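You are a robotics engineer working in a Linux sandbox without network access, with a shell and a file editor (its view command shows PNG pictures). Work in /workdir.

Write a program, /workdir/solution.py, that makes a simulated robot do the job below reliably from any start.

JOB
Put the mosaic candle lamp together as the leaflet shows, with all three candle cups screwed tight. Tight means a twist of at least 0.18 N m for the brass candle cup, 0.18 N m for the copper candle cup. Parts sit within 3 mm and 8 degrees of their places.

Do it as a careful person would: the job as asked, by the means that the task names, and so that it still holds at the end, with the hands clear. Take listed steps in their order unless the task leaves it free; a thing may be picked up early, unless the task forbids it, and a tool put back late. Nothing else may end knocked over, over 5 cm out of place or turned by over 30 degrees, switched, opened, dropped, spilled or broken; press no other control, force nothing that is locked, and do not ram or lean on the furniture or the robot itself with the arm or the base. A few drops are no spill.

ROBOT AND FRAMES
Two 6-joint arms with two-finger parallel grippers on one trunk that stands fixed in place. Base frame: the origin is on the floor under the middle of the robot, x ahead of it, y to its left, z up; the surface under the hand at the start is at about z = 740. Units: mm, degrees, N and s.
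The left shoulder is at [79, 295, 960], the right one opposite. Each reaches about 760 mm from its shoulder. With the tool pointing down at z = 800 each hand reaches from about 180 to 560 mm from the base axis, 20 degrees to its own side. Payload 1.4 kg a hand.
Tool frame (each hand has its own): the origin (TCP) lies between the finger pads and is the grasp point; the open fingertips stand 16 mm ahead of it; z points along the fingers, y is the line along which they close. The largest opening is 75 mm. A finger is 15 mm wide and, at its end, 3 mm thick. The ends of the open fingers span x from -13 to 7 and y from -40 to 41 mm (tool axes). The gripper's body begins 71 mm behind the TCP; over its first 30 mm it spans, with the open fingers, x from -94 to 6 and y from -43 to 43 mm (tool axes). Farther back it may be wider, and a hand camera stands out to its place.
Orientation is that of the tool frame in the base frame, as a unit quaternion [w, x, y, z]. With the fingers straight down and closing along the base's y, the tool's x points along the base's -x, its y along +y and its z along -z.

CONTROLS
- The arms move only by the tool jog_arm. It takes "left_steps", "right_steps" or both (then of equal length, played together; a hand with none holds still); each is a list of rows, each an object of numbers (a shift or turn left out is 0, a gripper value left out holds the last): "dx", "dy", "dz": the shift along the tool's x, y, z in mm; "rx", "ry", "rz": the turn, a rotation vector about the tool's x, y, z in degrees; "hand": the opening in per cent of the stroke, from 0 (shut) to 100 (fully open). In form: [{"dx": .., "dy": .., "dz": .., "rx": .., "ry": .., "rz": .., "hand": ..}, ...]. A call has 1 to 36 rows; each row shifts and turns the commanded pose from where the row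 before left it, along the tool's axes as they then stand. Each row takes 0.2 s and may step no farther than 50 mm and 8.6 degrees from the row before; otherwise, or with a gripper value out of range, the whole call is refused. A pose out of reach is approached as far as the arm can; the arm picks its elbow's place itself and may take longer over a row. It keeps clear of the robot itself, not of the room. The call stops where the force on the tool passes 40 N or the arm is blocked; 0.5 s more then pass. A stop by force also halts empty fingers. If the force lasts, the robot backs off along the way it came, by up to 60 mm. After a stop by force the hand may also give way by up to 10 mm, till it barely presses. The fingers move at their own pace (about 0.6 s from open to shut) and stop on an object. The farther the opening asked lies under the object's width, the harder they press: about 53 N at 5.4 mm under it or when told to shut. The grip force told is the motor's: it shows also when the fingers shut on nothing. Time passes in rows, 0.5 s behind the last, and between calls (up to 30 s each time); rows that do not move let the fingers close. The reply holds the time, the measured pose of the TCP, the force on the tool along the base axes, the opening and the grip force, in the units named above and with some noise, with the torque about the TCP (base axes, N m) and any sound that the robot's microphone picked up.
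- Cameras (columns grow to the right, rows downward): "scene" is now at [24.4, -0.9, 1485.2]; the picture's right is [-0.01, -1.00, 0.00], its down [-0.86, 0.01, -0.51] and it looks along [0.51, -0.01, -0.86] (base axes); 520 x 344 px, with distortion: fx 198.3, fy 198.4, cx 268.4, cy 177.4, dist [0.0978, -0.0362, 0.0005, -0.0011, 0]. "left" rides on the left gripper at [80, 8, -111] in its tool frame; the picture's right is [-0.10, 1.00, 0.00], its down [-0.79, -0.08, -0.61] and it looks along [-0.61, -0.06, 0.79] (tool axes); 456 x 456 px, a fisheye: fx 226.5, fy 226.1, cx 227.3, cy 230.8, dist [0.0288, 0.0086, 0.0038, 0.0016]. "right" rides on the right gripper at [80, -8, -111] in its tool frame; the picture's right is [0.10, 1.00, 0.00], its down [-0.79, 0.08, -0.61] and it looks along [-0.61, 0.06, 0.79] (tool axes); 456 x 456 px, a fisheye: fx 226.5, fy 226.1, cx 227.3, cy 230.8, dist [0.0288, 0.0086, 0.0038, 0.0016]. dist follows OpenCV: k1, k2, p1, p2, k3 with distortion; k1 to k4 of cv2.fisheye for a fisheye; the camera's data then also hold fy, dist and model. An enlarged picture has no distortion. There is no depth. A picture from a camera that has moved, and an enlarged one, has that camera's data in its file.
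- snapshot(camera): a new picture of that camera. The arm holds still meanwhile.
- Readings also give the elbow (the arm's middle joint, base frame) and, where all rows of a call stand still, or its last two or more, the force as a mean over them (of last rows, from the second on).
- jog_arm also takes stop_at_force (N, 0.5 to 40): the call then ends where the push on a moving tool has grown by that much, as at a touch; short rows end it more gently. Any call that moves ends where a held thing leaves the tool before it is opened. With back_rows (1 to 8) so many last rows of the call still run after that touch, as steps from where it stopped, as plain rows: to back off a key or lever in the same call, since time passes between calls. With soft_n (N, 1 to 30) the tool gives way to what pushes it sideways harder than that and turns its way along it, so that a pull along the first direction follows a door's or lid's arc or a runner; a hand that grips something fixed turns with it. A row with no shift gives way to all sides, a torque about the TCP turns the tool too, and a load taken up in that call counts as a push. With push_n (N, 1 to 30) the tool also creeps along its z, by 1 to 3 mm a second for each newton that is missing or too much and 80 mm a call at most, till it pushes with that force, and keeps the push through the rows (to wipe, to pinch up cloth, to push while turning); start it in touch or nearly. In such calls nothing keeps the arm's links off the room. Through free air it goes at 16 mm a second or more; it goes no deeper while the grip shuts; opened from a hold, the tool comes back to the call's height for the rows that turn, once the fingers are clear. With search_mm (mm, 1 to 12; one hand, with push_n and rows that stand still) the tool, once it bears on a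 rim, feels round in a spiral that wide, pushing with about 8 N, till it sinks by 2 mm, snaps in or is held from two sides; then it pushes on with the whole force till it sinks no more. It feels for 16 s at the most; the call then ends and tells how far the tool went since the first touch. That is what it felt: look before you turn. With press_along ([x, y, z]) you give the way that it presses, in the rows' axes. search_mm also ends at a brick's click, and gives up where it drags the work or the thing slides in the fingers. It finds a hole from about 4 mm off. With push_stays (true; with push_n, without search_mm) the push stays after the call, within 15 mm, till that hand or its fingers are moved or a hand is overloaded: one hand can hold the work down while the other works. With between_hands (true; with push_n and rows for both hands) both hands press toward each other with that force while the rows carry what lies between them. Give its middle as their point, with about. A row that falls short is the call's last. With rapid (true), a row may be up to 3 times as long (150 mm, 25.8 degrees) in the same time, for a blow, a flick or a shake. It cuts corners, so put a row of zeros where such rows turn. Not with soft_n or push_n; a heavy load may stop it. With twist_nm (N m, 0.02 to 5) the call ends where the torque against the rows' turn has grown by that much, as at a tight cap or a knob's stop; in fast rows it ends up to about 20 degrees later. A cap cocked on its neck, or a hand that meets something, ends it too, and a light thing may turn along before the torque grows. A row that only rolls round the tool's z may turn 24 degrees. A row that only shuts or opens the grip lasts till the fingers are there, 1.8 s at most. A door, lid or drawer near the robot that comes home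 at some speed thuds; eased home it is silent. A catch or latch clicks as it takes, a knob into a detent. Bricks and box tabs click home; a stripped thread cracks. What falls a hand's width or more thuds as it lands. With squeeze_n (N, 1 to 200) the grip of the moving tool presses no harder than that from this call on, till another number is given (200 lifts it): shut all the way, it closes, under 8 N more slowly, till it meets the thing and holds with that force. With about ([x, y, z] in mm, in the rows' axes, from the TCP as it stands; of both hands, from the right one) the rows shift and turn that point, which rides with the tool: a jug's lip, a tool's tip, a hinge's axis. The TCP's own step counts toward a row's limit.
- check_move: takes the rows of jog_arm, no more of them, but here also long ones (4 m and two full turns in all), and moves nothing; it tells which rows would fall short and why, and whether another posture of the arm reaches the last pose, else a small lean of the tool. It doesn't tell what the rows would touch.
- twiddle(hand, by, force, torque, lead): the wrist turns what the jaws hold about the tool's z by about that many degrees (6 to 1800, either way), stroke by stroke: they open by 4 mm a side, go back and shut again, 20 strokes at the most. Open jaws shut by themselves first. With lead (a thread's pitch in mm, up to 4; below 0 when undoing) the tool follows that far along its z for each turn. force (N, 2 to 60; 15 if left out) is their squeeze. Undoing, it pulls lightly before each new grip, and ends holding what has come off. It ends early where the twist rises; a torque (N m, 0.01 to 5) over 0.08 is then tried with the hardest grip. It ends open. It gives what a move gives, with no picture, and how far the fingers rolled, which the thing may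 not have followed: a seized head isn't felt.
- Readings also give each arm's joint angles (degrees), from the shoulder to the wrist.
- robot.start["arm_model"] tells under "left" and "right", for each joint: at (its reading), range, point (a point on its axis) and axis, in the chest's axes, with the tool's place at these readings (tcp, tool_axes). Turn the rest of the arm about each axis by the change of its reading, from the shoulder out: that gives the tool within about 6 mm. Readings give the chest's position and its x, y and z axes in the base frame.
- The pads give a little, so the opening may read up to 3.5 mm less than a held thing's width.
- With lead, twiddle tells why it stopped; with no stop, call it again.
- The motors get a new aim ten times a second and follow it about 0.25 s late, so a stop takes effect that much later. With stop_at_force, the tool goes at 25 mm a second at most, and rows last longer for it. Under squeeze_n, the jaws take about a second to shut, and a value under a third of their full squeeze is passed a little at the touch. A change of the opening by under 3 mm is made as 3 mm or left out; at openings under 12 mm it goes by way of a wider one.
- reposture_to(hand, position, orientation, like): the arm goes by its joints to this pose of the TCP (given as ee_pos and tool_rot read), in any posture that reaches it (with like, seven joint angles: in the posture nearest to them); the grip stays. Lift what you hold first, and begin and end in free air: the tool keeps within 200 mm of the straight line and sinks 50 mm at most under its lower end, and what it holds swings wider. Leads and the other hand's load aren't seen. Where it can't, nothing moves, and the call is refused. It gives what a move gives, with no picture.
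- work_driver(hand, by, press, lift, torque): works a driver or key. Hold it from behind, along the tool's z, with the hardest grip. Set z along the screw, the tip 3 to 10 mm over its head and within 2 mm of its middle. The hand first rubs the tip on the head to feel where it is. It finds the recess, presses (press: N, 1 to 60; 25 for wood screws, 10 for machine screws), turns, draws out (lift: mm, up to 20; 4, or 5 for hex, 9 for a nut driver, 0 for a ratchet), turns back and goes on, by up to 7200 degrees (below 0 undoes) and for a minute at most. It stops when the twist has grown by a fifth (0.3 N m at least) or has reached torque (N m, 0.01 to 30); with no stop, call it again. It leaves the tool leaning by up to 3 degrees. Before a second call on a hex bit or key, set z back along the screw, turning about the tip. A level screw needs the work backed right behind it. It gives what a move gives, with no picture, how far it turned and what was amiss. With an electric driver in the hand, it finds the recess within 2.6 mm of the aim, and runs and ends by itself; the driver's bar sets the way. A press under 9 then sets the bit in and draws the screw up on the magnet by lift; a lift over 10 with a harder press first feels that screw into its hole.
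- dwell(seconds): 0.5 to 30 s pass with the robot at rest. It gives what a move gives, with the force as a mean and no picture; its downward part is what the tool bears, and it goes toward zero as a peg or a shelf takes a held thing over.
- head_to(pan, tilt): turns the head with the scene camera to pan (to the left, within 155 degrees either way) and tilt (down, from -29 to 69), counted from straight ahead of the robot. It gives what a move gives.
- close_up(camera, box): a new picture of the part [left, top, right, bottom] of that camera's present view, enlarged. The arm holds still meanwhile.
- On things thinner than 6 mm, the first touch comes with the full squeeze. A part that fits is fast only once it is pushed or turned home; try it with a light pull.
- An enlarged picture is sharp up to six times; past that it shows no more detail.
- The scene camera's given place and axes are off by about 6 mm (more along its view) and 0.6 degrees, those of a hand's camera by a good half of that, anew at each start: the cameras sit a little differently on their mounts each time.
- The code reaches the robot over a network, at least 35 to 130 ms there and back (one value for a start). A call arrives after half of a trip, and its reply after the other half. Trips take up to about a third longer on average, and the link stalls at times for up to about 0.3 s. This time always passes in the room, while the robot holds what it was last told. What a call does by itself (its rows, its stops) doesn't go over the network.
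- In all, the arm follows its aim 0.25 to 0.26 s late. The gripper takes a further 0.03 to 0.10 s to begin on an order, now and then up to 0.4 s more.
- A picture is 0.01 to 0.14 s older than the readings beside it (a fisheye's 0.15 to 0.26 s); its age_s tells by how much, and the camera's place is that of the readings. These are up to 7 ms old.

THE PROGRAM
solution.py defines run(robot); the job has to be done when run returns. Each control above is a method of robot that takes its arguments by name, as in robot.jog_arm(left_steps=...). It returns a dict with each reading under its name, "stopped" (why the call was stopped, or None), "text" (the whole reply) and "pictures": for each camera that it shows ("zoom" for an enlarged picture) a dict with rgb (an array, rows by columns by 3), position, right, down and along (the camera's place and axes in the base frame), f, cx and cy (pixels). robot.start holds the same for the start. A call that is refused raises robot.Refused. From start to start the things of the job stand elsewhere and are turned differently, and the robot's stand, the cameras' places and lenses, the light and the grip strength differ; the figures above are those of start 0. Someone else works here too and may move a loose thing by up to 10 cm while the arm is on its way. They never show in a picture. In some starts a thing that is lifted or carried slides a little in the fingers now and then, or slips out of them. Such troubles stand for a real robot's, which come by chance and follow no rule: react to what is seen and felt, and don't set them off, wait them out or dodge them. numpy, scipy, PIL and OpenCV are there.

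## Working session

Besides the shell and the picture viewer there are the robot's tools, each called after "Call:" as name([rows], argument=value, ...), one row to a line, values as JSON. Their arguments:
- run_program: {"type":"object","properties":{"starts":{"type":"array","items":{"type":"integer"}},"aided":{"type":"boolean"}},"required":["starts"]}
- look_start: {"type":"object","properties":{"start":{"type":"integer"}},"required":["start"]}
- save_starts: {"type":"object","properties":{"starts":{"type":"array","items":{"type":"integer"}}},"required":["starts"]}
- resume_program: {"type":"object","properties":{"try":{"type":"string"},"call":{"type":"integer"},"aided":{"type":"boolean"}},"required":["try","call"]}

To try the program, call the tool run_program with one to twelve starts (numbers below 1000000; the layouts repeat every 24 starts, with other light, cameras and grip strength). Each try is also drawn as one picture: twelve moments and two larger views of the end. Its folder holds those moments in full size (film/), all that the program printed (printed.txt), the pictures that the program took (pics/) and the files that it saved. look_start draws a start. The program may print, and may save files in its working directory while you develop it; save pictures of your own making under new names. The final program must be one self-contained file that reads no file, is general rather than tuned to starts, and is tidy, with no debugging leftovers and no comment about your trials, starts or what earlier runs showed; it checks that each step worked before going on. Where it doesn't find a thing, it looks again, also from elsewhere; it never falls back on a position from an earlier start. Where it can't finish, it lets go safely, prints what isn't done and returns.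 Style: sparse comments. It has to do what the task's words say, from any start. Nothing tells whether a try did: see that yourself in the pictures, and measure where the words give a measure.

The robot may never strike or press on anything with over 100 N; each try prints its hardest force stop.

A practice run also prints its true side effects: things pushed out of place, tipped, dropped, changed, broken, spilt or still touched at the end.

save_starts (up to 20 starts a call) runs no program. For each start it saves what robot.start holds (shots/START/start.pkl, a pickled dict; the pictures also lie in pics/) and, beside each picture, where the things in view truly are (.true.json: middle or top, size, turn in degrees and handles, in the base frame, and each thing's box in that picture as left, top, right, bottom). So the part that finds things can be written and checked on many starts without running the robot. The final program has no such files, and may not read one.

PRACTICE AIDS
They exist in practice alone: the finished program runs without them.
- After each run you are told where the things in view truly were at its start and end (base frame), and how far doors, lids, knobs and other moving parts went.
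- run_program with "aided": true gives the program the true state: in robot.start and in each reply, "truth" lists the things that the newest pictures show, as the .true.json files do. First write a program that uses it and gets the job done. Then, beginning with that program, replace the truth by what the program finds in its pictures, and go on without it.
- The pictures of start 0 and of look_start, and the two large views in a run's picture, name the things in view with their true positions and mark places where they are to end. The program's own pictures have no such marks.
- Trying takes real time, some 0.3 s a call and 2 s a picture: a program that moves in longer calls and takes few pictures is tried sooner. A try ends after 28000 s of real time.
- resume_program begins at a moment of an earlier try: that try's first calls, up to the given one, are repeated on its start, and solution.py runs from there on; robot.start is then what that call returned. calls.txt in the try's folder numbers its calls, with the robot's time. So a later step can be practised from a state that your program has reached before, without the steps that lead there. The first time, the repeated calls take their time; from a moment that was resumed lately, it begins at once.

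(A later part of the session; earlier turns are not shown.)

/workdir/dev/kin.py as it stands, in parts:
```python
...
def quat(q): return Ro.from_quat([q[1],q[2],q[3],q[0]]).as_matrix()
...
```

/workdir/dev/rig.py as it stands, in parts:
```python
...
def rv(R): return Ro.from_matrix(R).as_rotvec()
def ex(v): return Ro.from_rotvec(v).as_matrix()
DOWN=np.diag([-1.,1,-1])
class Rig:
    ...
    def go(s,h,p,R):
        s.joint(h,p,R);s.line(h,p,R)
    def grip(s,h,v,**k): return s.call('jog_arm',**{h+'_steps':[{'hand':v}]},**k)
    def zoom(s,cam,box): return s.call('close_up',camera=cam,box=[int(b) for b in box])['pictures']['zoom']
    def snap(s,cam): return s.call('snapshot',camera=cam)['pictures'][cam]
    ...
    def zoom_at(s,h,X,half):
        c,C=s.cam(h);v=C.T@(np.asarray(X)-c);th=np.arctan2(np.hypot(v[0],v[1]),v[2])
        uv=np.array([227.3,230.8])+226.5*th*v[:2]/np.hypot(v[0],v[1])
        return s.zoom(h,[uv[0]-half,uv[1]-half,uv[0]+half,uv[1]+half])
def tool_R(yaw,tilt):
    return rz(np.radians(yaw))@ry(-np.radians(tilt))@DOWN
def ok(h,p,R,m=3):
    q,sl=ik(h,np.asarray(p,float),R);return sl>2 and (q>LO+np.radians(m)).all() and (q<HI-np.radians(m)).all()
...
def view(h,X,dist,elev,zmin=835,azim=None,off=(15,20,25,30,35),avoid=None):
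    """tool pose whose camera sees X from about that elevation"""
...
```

View /tmp/a.png

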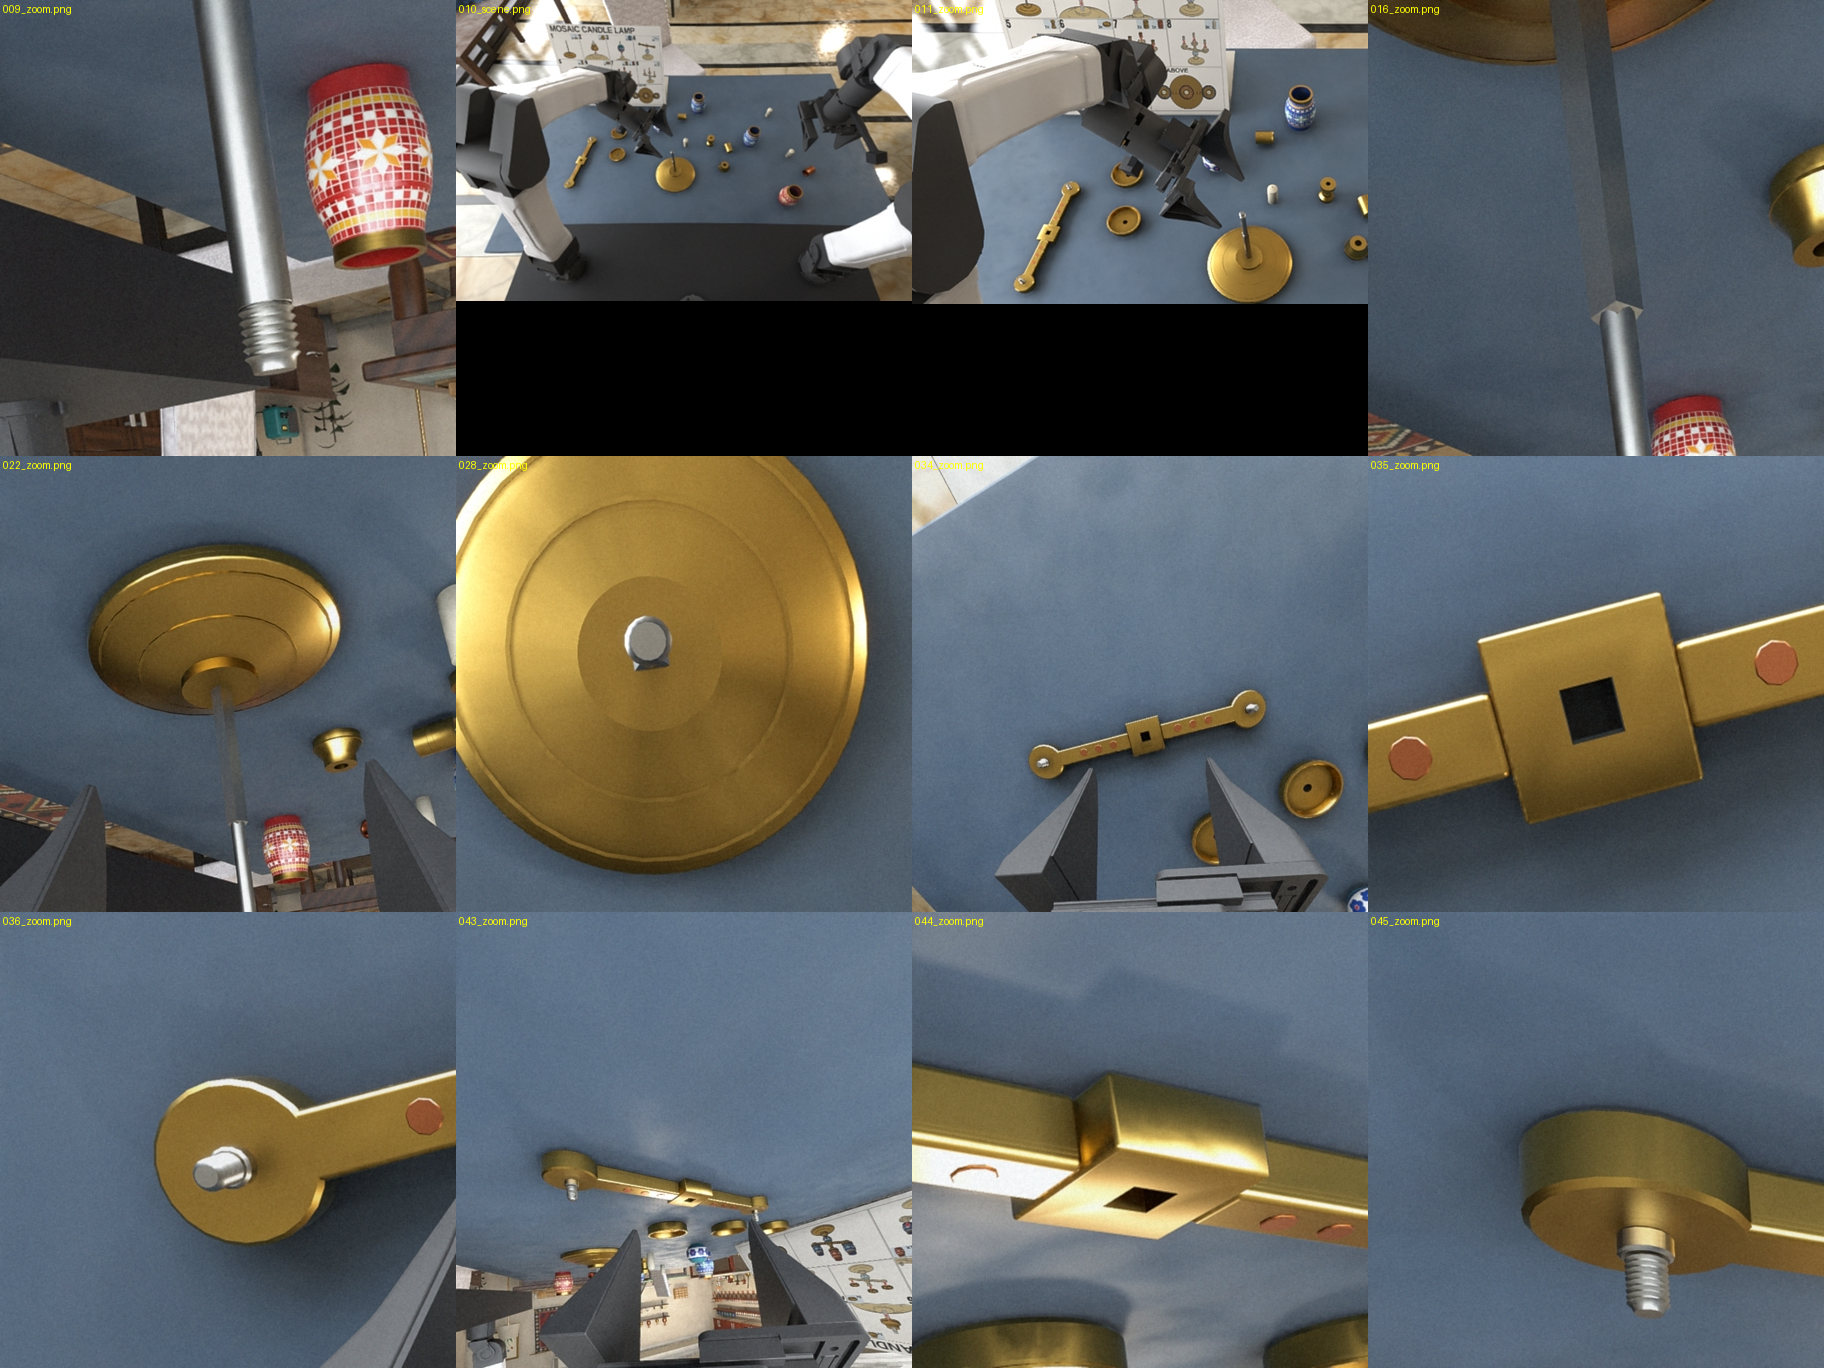

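View /tmp/b.png

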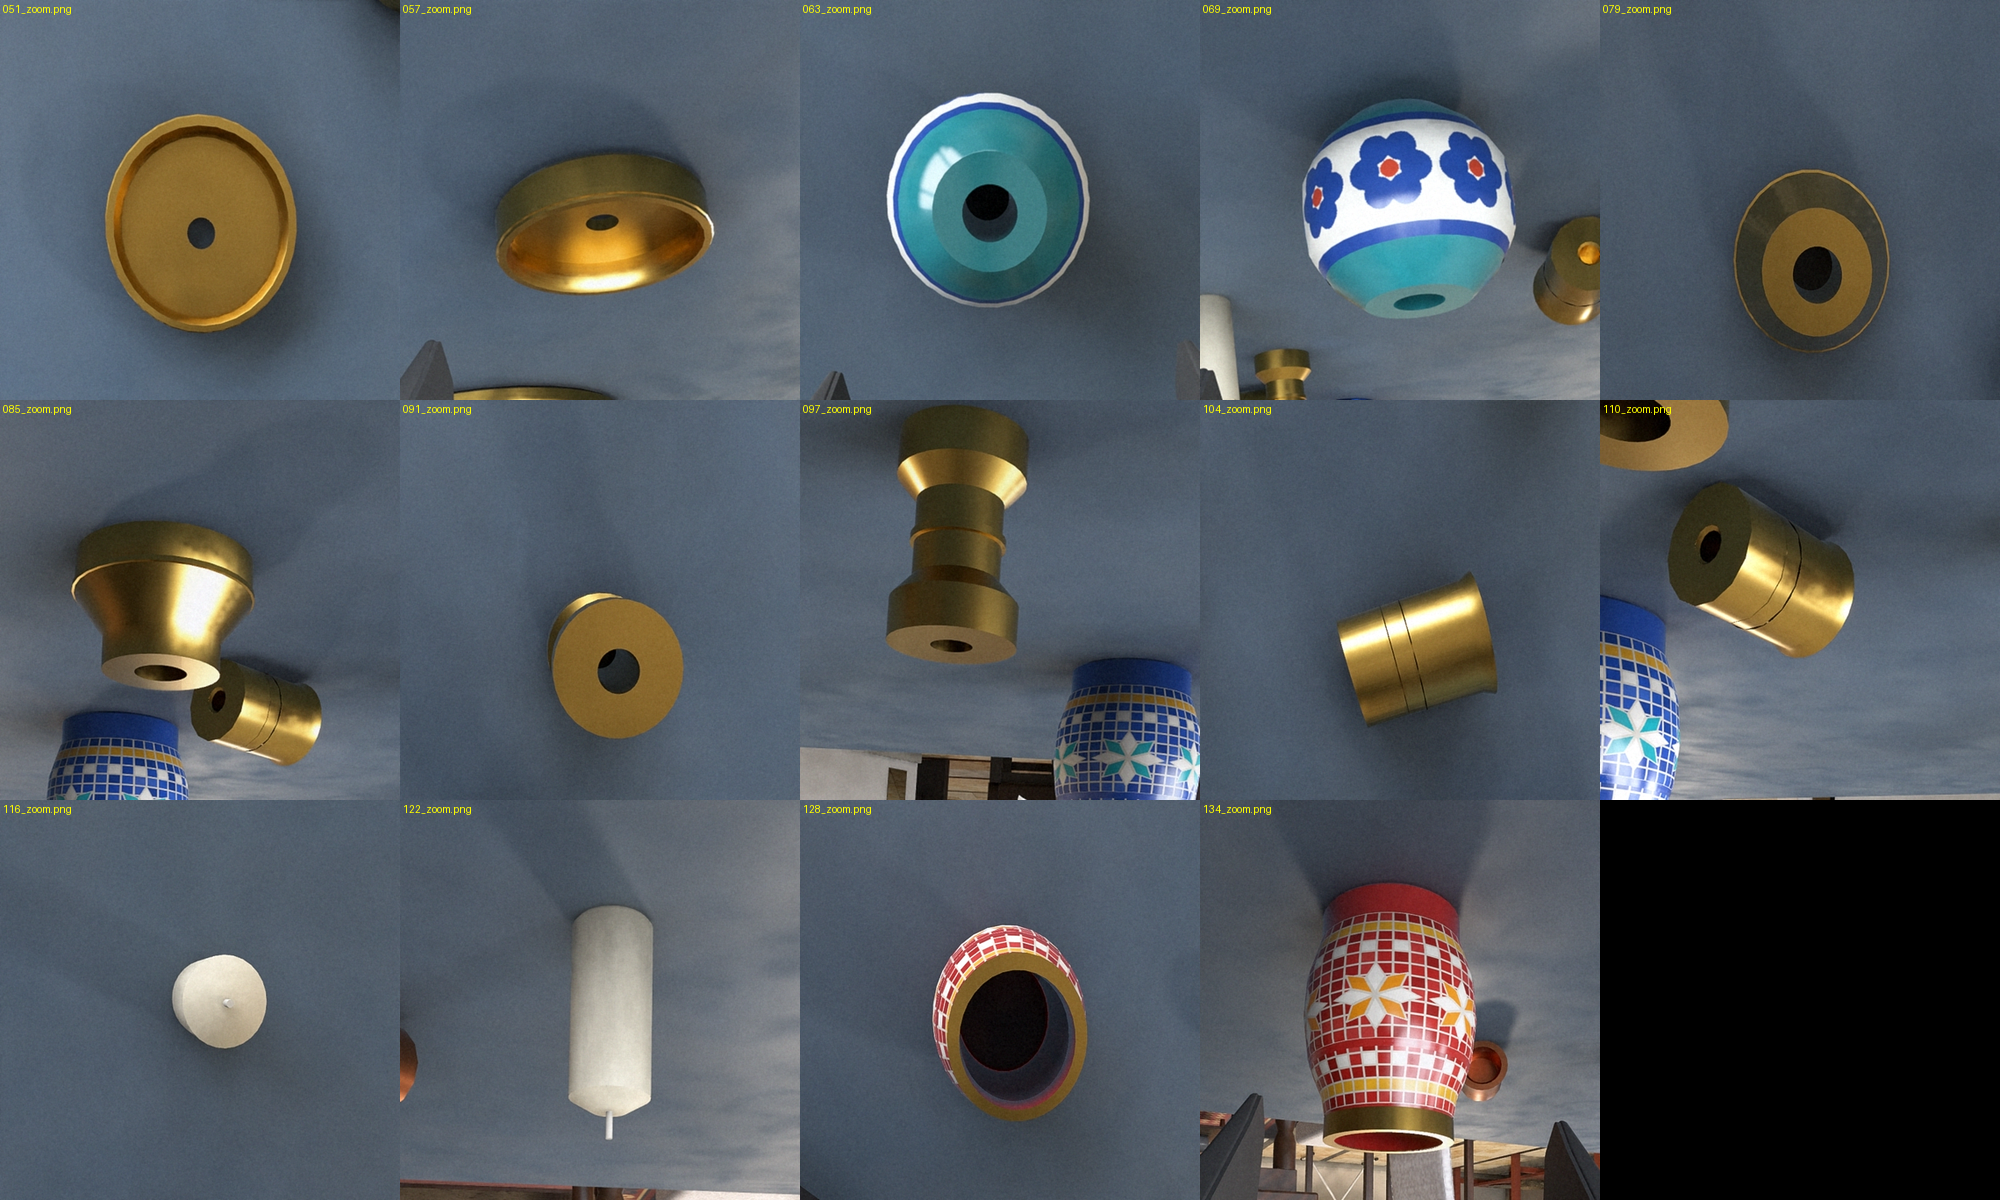

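```bash
cd /workdir/dev; cat > vis0.py <<'E'
import numpy as np, cv2
from rig import *
class Lathe:
    """Solid of revolution. profile: closed anticlockwise (r, z) outline."""
    def __init__(s,profile,sharp=35,marks=()):
        P=s.P=np.array(profile,float);D=np.roll(P,-1,0)-P;s.len=np.hypot(*D.T)
        s.N=np.c_[D[:,1],-D[:,0]]/s.len[:,None];M=np.roll(s.N,1,0)
        s.sharp=(s.N*M).sum(1)<np.cos(np.radians(sharp));s.sharp[list(marks)]=True
        s.z0=P[:,1].min();s.z1=P[:,1].max();s.r=P[:,0].max()
        g=np.zeros((int((s.z1-s.z0)*5)+12,int(s.r*5)+12),np.uint8)
        cv2.fillPoly(g,[np.round((P-[0,s.z0-1])*5*16).astype(np.int32)],1,shift=4)
        s.grid=cv2.erode(g,np.ones((3,3),np.uint8))>0
    def inside(s,X):
        i=((X[...,2]-s.z0+1)*5+.5).astype(int).clip(0,s.grid.shape[0]-1);j=(np.hypot(X[...,0],X[...,1])*5+.5).astype(int).clip(0,s.grid.shape[1]-1)
        return s.grid[i,j]
    def edges(s,c,step):
        rho,az=np.hypot(c[0],c[1]),np.arctan2(c[1],c[0]);X=[];T=[]
        for i,(r,z) in enumerate(s.P):
            n,m=s.N[i],s.N[i-1]
            if r>0.3:
                k=max(12,int(2*np.pi*r/step));a=(np.arange(k)+.5)*2*np.pi/k
                u=rho*np.cos(a-az)-r
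                f,g=n[0]*u+n[1]*(c[2]-z)>0,m[0]*u+m[1]*(c[2]-z)>0
                a=a[(f|g) if s.sharp[i] else f^g]
                X.append(np.c_[r*np.cos(a),r*np.sin(a),0*a+z]);T.append(np.c_[-np.sin(a),np.cos(a),0*a])
            q=s.P[(i+1)%len(s.P)]
            if n[0]>0.05 and rho>1e-6:
                co=(r-n[1]*(c[2]-z)/n[0])/rho
                if abs(co)<1:
                    k=max(1,int(s.len[i]/step+.5));t=(np.arange(k)+.5)/k;rr=r+(q[0]-r)*t;zz=z+(q[1]-z)*t
                    for a in (az+np.arccos(co),az-np.arccos(co)):
                        X.append(np.c_[rr*np.cos(a),rr*np.sin(a),zz]);T.append(np.tile([-n[1]*np.cos(a),-n[1]*np.sin(a),n[0]],(k,1)))
        X,T=np.vstack(X),np.vstack(T)
        d=c-X;d/=np.linalg.norm(d,axis=1)[:,None]
        t=np.arange(.6,np.hypot(2*s.r,s.z1-s.z0),.7)
        keep=~s.inside(X[:,None]+d[:,None]*t[:,None]).any(1)
        return X[keep],T[keep]
class View:
    def __init__(s,pic):
        s.rgb=pic['rgb'];s.c=np.array(pic['position'],float)
        u,_,v=np.linalg.svd(np.c_[pic['right'],pic['down'],pic['along']]);s.C=u@v
        s.f=pic['f'];s.o=np.array([pic['cx'],pic['cy']]);s.fisheye=pic.get('model')=='fisheye';s.pic=pic
        g=np.log(cv2.GaussianBlur(s.rgb.astype(np.float32),(0,0),.7)+25)
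        s.F=np.dstack([g[...,0]-g[...,2],1.3*(g[...,1]-(g[...,0]+g[...,2])/2),.6*g.mean(2)])
    def project(s,X):
        v=(X-s.c)@s.C
        if s.fisheye:
            r=np.hypot(v[...,0],v[...,1])+1e-9;th=np.arctan2(r,v[...,2]);k=s.pic['dist'];t2=th*th
            th=th*(1+t2*(k[0]+t2*(k[1]+t2*(k[2]+t2*k[3]))))
            return v[...,:2]*(th/r)[...,None]*[s.f,s.pic['fy']]+s.o
        return v[...,:2]/v[...,2:]*s.f+s.o
    def probe(s,u,m,L,sig):
        n=max(1,L/12);k=np.arange(-np.ceil(L/n)-2,np.ceil(L/n)+3)*n
        t=np.c_[-m[:,1],m[:,0]];F=s.F if n<=1 else cv2.GaussianBlur(s.F,(0,0),.5*n)
        v=0
        for w in (-1.5,0,1.5):
            G=(u[:,None]+m[:,None]*k[:,None]+t[:,None]*w*n).astype(np.float32)
            v=v+cv2.remap(F,G[...,0],G[...,1],cv2.INTER_LINEAR,borderMode=cv2.BORDER_REPLICATE)/3
        g=np.linalg.norm(v[:,2:]-v[:,:-2],axis=2);k=k[1:-1]
        peak=(g[:,1:-1]>=g[:,2:])&(g[:,1:-1]>g[:,:-2])
        sc=np.minimum(g[:,1:-1],.3)*peak*np.exp(-.5*(k[1:-1]/sig)**2)
        j=sc.argmax(1)+1;i=np.arange(len(u));a,b,c=g[i,j-1],g[i,j],g[i,j+1]
        off=k[j]+n*np.clip(.5*(a-c)/np.minimum(a-2*b+c,-1e-9),-.5,.5)
        return off,np.clip((b-.025)/.1,0,1)*(sc.max(1)>0)
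def coarse(v,u,m,L):
    n=max(1,L/25);F=cv2.GaussianBlur(v.F,(0,0),n*.9)
    gx,gy=cv2.Sobel(F,-1,1,0)*n/4,cv2.Sobel(F,-1,0,1)*n/4
    k=np.arange(-L,L+1,n);S=np.stack(np.meshgrid(k,k),-1).reshape(-1,2)
    if len(u)>150: i=np.linspace(0,len(u)-1,150).astype(int);u,m=u[i],m[i]
    G=(u[:,None]+S).astype(np.float32)
    a,b=(cv2.remap(g,G[...,0],G[...,1],cv2.INTER_LINEAR) for g in (gx,gy))
    along=np.linalg.norm(a*m[:,0,None,None]+b*m[:,1,None,None],axis=2);cross=np.linalg.norm(a*m[:,1,None,None]-b*m[:,0,None,None],axis=2)
    sc=np.clip(along-cross,0,.2).mean(0)
    return S[sc.argmax()]
def contour(v,bodies,R,t,step):
    X=[];T=[]
    for sh,p,Q in bodies:
        p,Q=R@p+t,R@Q
        x,d=sh.edges(Q.T@(v.c-p),step);X.append(x@Q.T+p);T.append(d@Q.T)
    X,T=np.vstack(X),np.vstack(T);u=v.project(X);d=v.project(X+.1*T)-u
    m=np.c_[d[:,1],-d[:,0]]/(np.linalg.norm(d,axis=1)[:,None]+1e-9)
    return X,u,m
def inview(v,u,b=4):
    h,w=v.rgb.shape[:2];return (u[:,0]>b)&(u[:,1]>b)&(u[:,0]<w-b)&(u[:,1]<h-b)
def align(v,bodies,pivot,sig,reach=15,step=1.5,R=None,t=None,Ls=(14,10,7,5,3,3,3)):
    R=np.eye(3) if R is None else R;t=np.zeros(3) if t is None else t
    pivot=np.asarray(pivot,float)
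    if reach:
        X,u,m=contour(v,bodies,R,t,step);z=(R@pivot+t-v.c)@v.C[:,2];k=inview(v,u,-30)
        d=coarse(v,u[k],m[k],reach*v.f/z);t=t+v.C[:,:2]@d*z/v.f
    for L in Ls:
        X,u,m=contour(v,bodies,R,t,step);k=inview(v,u);X,u,m=X[k],u[k],m[k]
        e,w=v.probe(u,m,L,L*.6);c=R@pivot+t
        J=np.stack([((v.project(X+.01*a)-u)*m).sum(1)/.01 for a in np.eye(3)],1);J=np.c_[J,np.cross(X-c,J)]
        x0=np.r_[c-pivot,rv(R)];x=np.zeros(6);P=np.diag(1/np.array(sig,float)**2)
        for it in range(5):
            W=w/(1+((e-J@x)/(L/(3 if it else 1)))**2)**2/(L/3)**2
            H=J.T@(J*W[:,None])+P;x=np.linalg.solve(H,J.T@(W*e)-P@x0)
        dR=ex(x[3:]);R,t=dR@R,dR@(t-c)+c+x[:3]
    r=e-J@x
    return R,t,dict(good=float((w*(abs(r)<1.2)).mean()),cov=np.linalg.inv(H),r=r,w=w,X=X,m=m,J=J)
def draw(v,bodies,R,t,sc=2,step=1.5):
    im=cv2.resize(v.rgb,None,fx=sc,fy=sc,interpolation=cv2.INTER_CUBIC)
    for u in contour(v,bodies,R,t,step)[1]:
        if np.abs(u).max()<3000: cv2.circle(im,tuple(np.round(((u+.5)*sc-.5)*16).astype(int)),16,(255,0,255),-1,cv2.LINE_AA,4)
    return im
def save(ims,f='/tmp/a.png',cols=3):
    h=max(i.shape[0] for i in ims);w=max(i.shape[1] for i in ims);W=np.zeros((h*((len(ims)+cols-1)//cols),w*min(cols,len(ims)),3),np.uint8)
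    for k,i in enumerate(ims): W[k//cols*h:k//cols*h+i.shape[0],k%cols*w:k%cols*w+i.shape[1]]=i
    cv2.imwrite(f,W[...,::-1])
def zooms(f): return {i:r['pictures']['zoom'] for i,(n,k,r) in enumerate(pickle.load(open(f,'rb'))) if n=='close_up'}
E
cat > /tmp/t.py <<'E'
import sys; sys.path.insert(0,'/workdir/dev')
from vis0 import *
Z=zooms('/workdir/runs/005_start3/log.pkl');print(list(Z))
a=np.radians(np.linspace(-61.6,61.6,9))
S={'pan':(Lathe([(4.4,0),(29,0),(29,11.5),(30,12),(29.5,13),(27,13),(26,11),(26,3),(4.4,3)],60),[447,292,740],(44,49)),
'ball':(Lathe([(6,0)]+list(zip(25*np.cos(a),22+25*np.sin(a)))+[(6,44)],25),[577,135,740],(54,59)),
'bell':(Lathe([(6,0),(20.3,0),(20.3,8),(21,9),(13,19),(13,26),(6,26)],60),[394,-120,740],(67,72)),
'column':(Lathe([(4.5,0),(14,0),(14,9),(9,14),(9,31),(14,36),(14,45),(4.5,45)]),[503,-72,740],(77,82)),
'candle':(Lathe([(0,0),(9,0),(9,35),(.7,38),(.7,43),(0,43)]),[445,-370,740],(97,102)),
'shade':(Lathe([(18,0),(24,0),(24,10),(28,22),(30,40),(28,58),(22,73),(22,80),(18,80)],50),[273,-326,740],(107,112))}
ims=[]
for n,(sh,p,ks) in S.items():
    for k in ks:
        v=View(Z[k]);B=[(sh,np.array(p,float),np.eye(3))]
        R,t,I=align(v,B,p,[8,8,8,.06,.06,.06],20)
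        print(n,k,R@p+t-p,np.degrees(rv(R)),I['good']);
        im=draw(v,B,R,t,2);u=v.project(R@(p+np.array([0,0,sh.z1/2]))+t)*2;x,y=np.clip(u-320,0,912-640).astype(int);ims.append(im[y:y+640,x:x+640])
save(ims[:6]);save(ims[6:],'/tmp/b.png')
E
python3 /tmp/t.py
```

```text
[8, 10, 15, 20, 25, 30, 31, 32, 37, 38, 39, 44, 49, 54, 59, 67, 72, 77, 82, 87, 92, 97, 102, 107, 112]
pan 44 [ 0.88  0.48 -9.33] [ 0.27  3.87 -0.  ] 0.9563396573066711
pan 49 [-0.53 -8.18 -1.3 ] [-2.09  2.82  0.  ] 0.5754828453063965
ball 54 [ 1.36  5.73 -1.8 ] [1.52 3.65 0.  ] 0.6837306022644043
ball 59 [ 1.62  1.07 -1.23] [-1.53  2.73  0.  ] 0.6272000074386597
bell 67 [ 0.68 -8.72 -3.6 ] [-1.25  3.89  0.  ] 0.6916252970695496
bell 72 [  5.04 -16.4   -5.59] [-0.56  0.68  0.  ] 0.6289154291152954
column 77 [ 5.37 -8.58 -9.06] [-0.45 -1.18  0.  ] 0.8927054405212402
column 82 [  2.67 -11.38 -18.57] [ 0.33  3.96 -0.  ] 0.8174102902412415
candle 97 [ 5.81  1.8  -5.2 ] [ 3.84  3.96 -0.  ] 0.832294225692749
candle 102 [ 1.12 -7.51  0.43] [3.08 2.82 0.01] 0.553130030632019
shade 107 [ 4.01  1.82 -3.88] [1.54 3.58 0.  ] 0.6880636811256409
shade 112 [-1.71  1.06 -1.44] [0.95 1.68 0.  ] 0.4068129360675812
```

View /tmp/a.png

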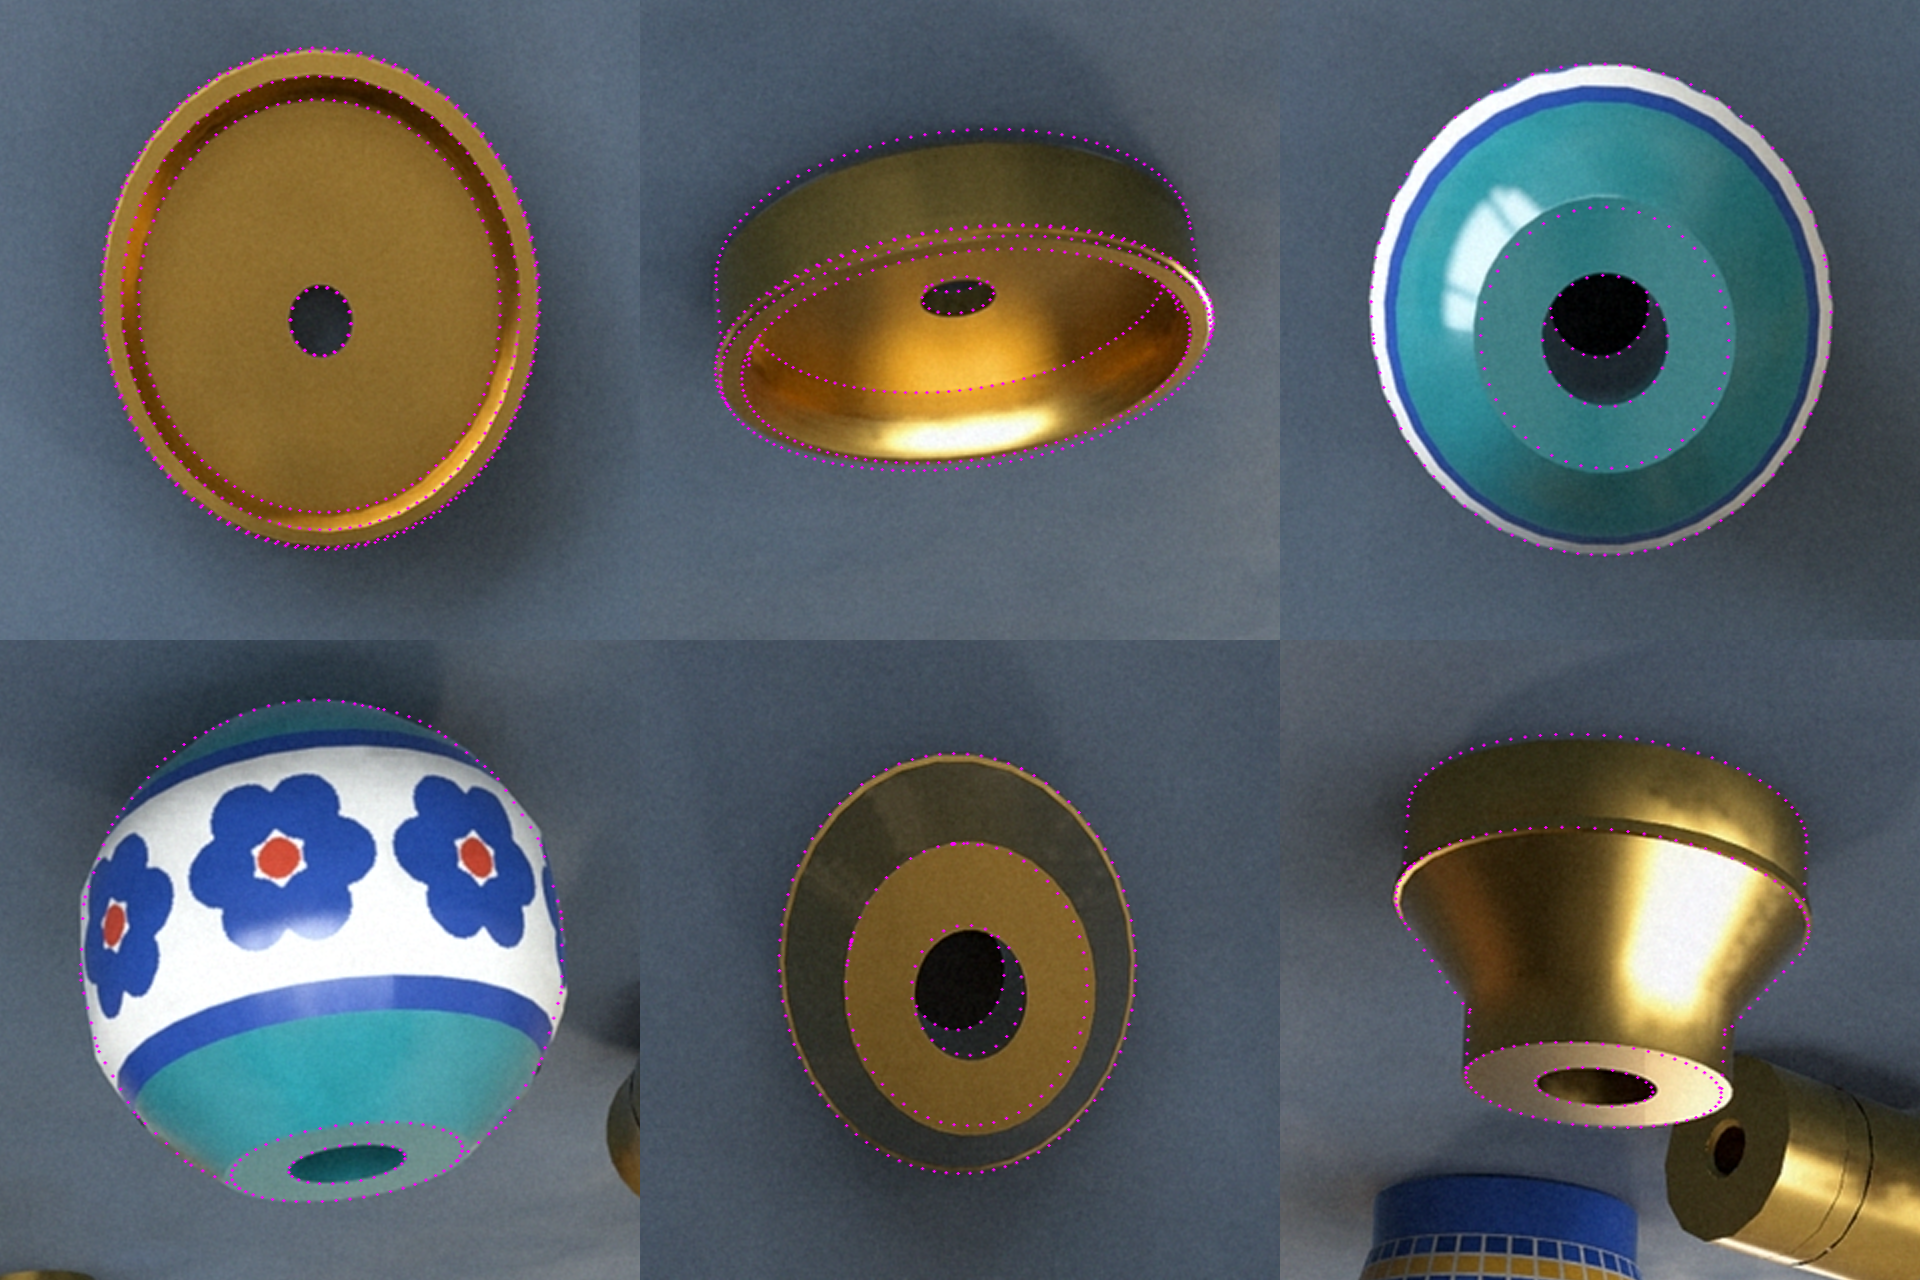

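View /tmp/b.png

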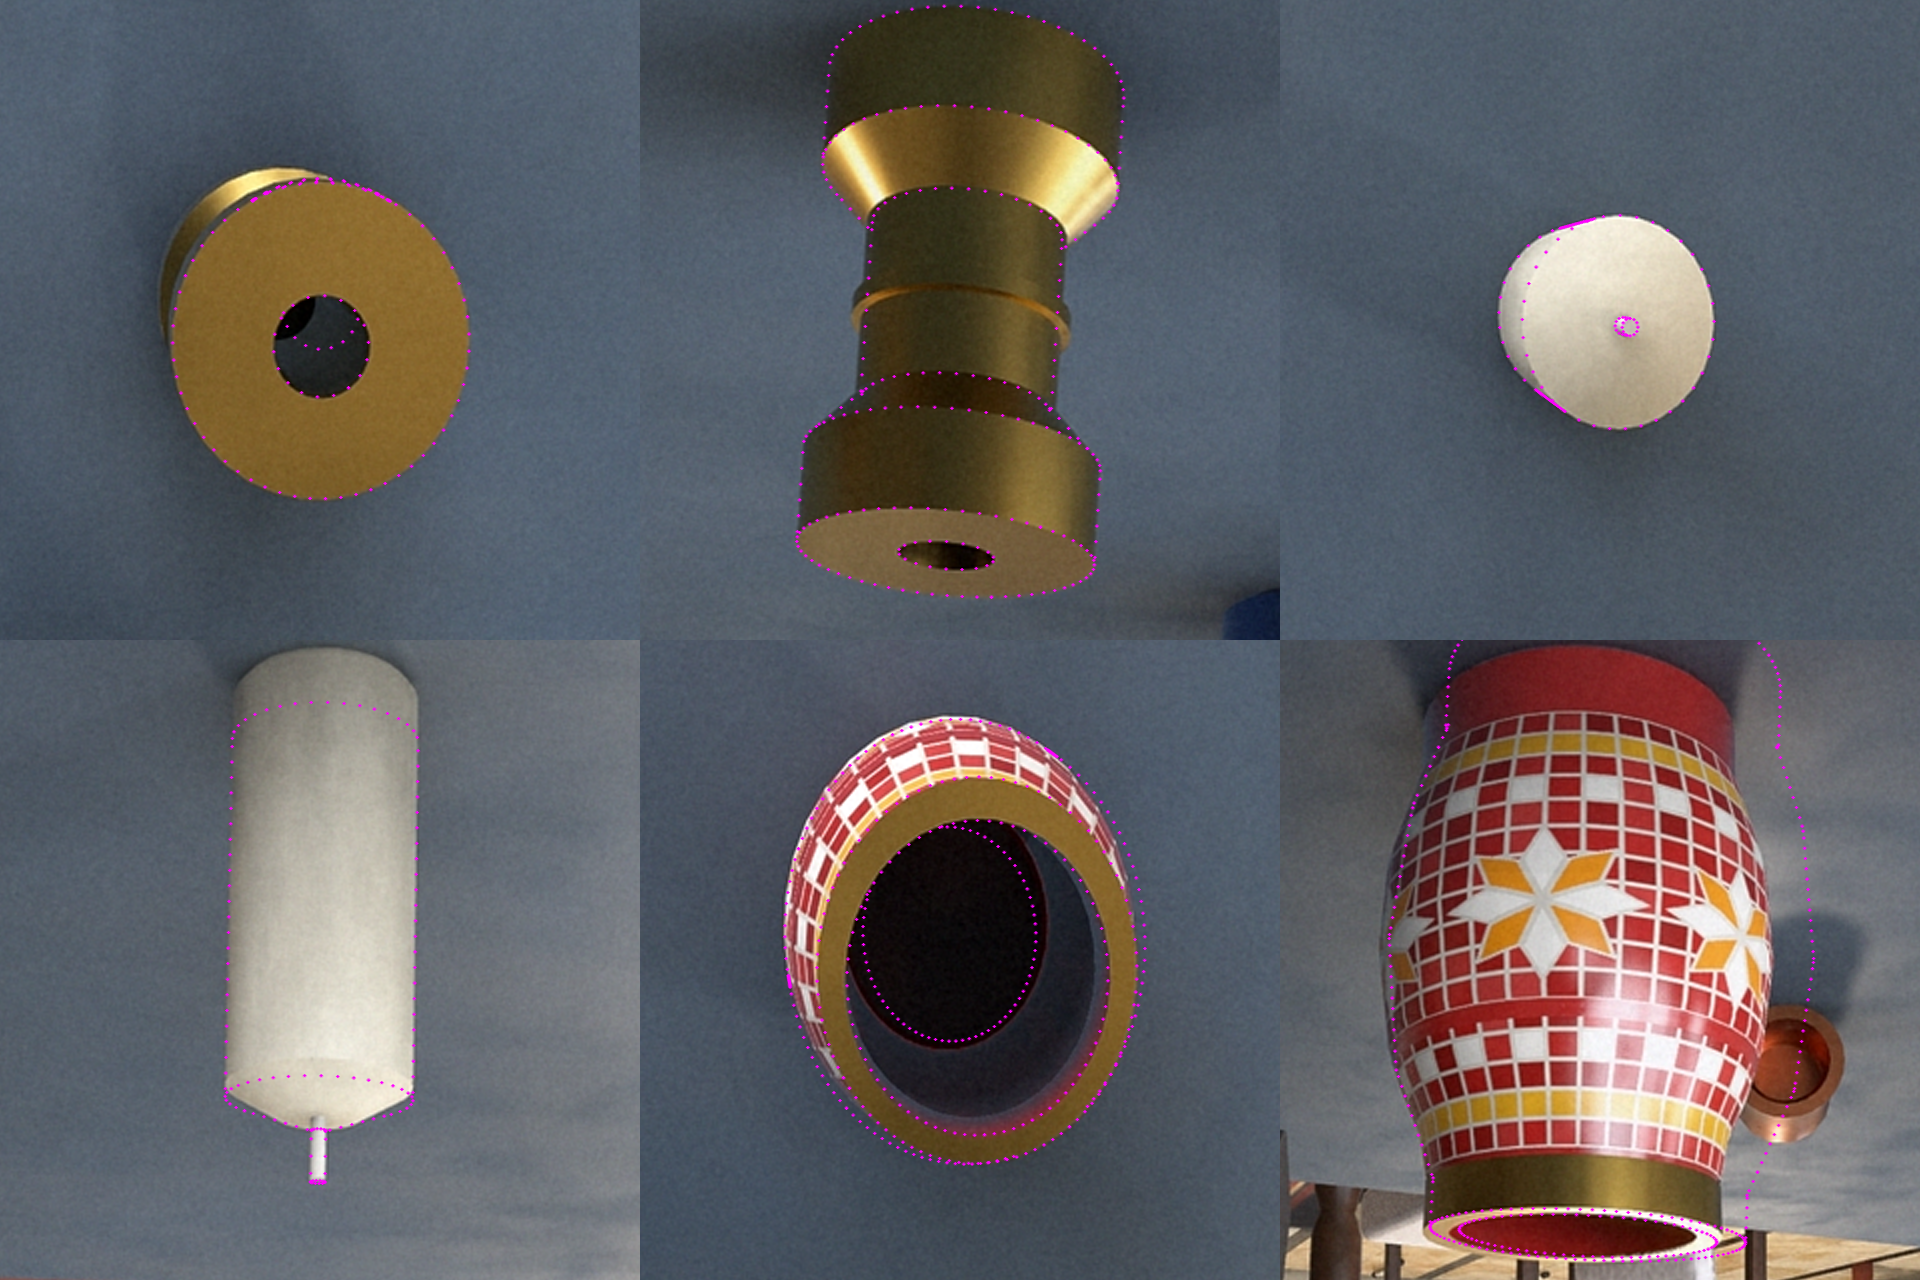

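```bash
cd /workdir; cat > solution.py <<'E'
import sys; sys.path.insert(0,'/workdir/dev')
from rig import *
def run(robot):
    g=Rig(robot)
    try:
        g.go('left',[330,330,1000],DOWN);g.go('right',[300,-330,1000],DOWN)
        g.go('left',[300,200,1000],DOWN)
        X=np.array([320,200,1090.])
        b=view('right',X,420,-5,950,azim=90,off=(15,20));print(b);g.go('right',b[1],b[2])
        g.zoom_at('right',X,90);g.zoom_at('right',X-[0,0,40],50)
        g.go('left',[300,200,1000],tool_R(-90,0));X=np.array([300,180,1090.])
        g.zoom_at('right',X,90);g.grip('left',30);g.zoom_at('right',X-[0,0,40],50)
        g.go('left',[330,250,1000],tool_R(80,0));X=np.array([330,270,1090.])
        g.zoom_at('right',X,90);g.grip('left',100);g.zoom_at('right',X-[0,0,40],50)
        g.zoom('scene',[100,40,280,200])
        for v in (100,60,30,0):
            g.grip('left',v);print(g.r['left_finger_gap']);g.zoom('left',[120,130,330,340])
        g.zoom('left',[190,170,270,250])
    finally: g.save()
E
cd dev;python3 -c "
from rig import *
print(ok('left',[300,200,1000],tool_R(-90,0)),ok('left',[330,250,1000],tool_R(80,0)),view('right',[320,200,1090.],420,-5,950,azim=90,off=(15,20)))"
```

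```text
True True (np.float64(4.904513535148485), array([ 328.28,  -87.55, 1107.37]), array([[-0.  , -1.  ,  0.  ],
       [-0.34,  0.  ,  0.94],
       [-0.94,  0.  , -0.34]]), 90, 70, 15, np.float64(-2.7077187668771465))
```

Call:
run_program(starts=[1])

```text
start 1: the program ran to its end; ended at 26 s after 30 calls; force stops 0; side effects: none; picture: runs/006_start1/film.png
truly, at the start (base frame, mm): lamp foot middle [688.0, -194.0, 826.0], turned -141.0 degrees; brass bell middle [382.0, 365.0, 753.0], turned 95.0 degrees; painted ball middle [362.0, 16.0, 762.0], turned 30.0 degrees; arm bar middle [547.0, -4.0, 752.0], turned -161.0 degrees; brass column middle [503.0, -190.0, 762.0], turned 169.0 degrees; drip pan middle [571.0, 206.0, 746.0], turned -105.0 degrees; short candle middle [477.0, -248.0, 761.0], turned -159.0 degrees; blue mosaic shade middle [660.0, -363.0, 780.0], turned 51.0 degrees; drip pan middle [420.0, 148.0, 746.0], turned -40.0 degrees; short candle middle [656.0, 87.0, 761.0], turned -127.0 degrees; blue mosaic shade middle [333.0, -77.0, 780.0], turned -178.0 degrees; drip pan middle [536.0, 304.0, 746.0], turned 9.0 degrees; short candle middle [489.0, -509.0, 761.0], turned 160.0 degrees; red mosaic shade middle [549.0, -479.0, 780.0], turned -175.0 degrees; brass candle cup middle [531.0, -314.0, 754.0], turned 137.0 degrees; brass candle cup middle [489.0, -408.0, 754.0], turned 119.0 degrees
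truly, at the end (base frame, mm): lamp foot middle [688.0, -194.0, 826.0], turned -141.0 degrees; brass bell middle [382.0, 365.0, 753.0], turned 95.0 degrees; painted ball middle [362.0, 16.0, 762.0], turned 30.0 degrees; arm bar middle [547.0, -4.0, 752.0], turned -161.0 degrees; brass column middle [503.0, -190.0, 762.0], turned 169.0 degrees; drip pan middle [571.0, 206.0, 746.0], turned -105.0 degrees; short candle middle [477.0, -248.0, 761.0], turned -159.0 degrees; blue mosaic shade middle [660.0, -363.0, 780.0], turned 51.0 degrees; drip pan middle [420.0, 148.0, 746.0], turned -40.0 degrees; short candle middle [656.0, 87.0, 761.0], turned -127.0 degrees; blue mosaic shade middle [333.0, -77.0, 780.0], turned -178.0 degrees; drip pan middle [536.0, 304.0, 746.0], turned 9.0 degrees; short candle middle [489.0, -509.0, 761.0], turned 160.0 degrees; red mosaic shade middle [549.0, -479.0, 780.0], turned -175.0 degrees; brass candle cup middle [531.0, -314.0, 754.0], turned 137.0 degrees; brass candle cup middle [489.0, -408.0, 754.0], turned 119.0 degrees
(np.float64(4.904513535148485), array([ 328.28,  -87.55, 1107.37]), array([[-0.  , -1.  ,  0.  ],
       [-0.34,  0.  ,  0.94],
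       [-0.94,  0.  , -0.34]]), 90, 70, 15, np.float64(-2.7077187668771465))
75.0
45.1
23.0
0.0
```

```bash
cd /workdir/dev; cat > /tmp/t.py <<'E'
import sys; sys.path.insert(0,'/workdir/dev')
from vis0 import *
L=pickle.load(open('/workdir/runs/006_start1/log.pkl','rb'));ims=[]
for i,(n,k,r) in enumerate(L):
    if 'left_ee_pos' in r: p,R=np.array(r['left_ee_pos']),quat(r['left_tool_rot'])
    if n=='close_up':
        v=View(r['pictures']['zoom']);im=(255*(cv2.resize(v.rgb,(640,int(640*v.rgb.shape[0]/v.rgb.shape[1])),interpolation=cv2.INTER_CUBIC)/255.)**.6).astype(np.uint8);sc=640/v.rgb.shape[1]
        if k['camera']=='right':
            ax=0 if abs(R[:,0]@v.C[:,2])<.5 else 1
            for a in range(-100,101,20):
                for z in range(-200,21,20):
                    P=np.zeros(3);P[ax]=a;P[2]=z
                    u=v.project(p+R@P)*sc;cv2.circle(im,tuple(u.astype(int)),3 if a==0 or z%100==0 else 1,(255,0,255) if a or z else (0,255,0),-1)
        ims.append(im)
save(ims[:6]);save(ims[6:],'/tmp/b.png')
E
python3 /tmp/t.py
```

```text
(no output)
```

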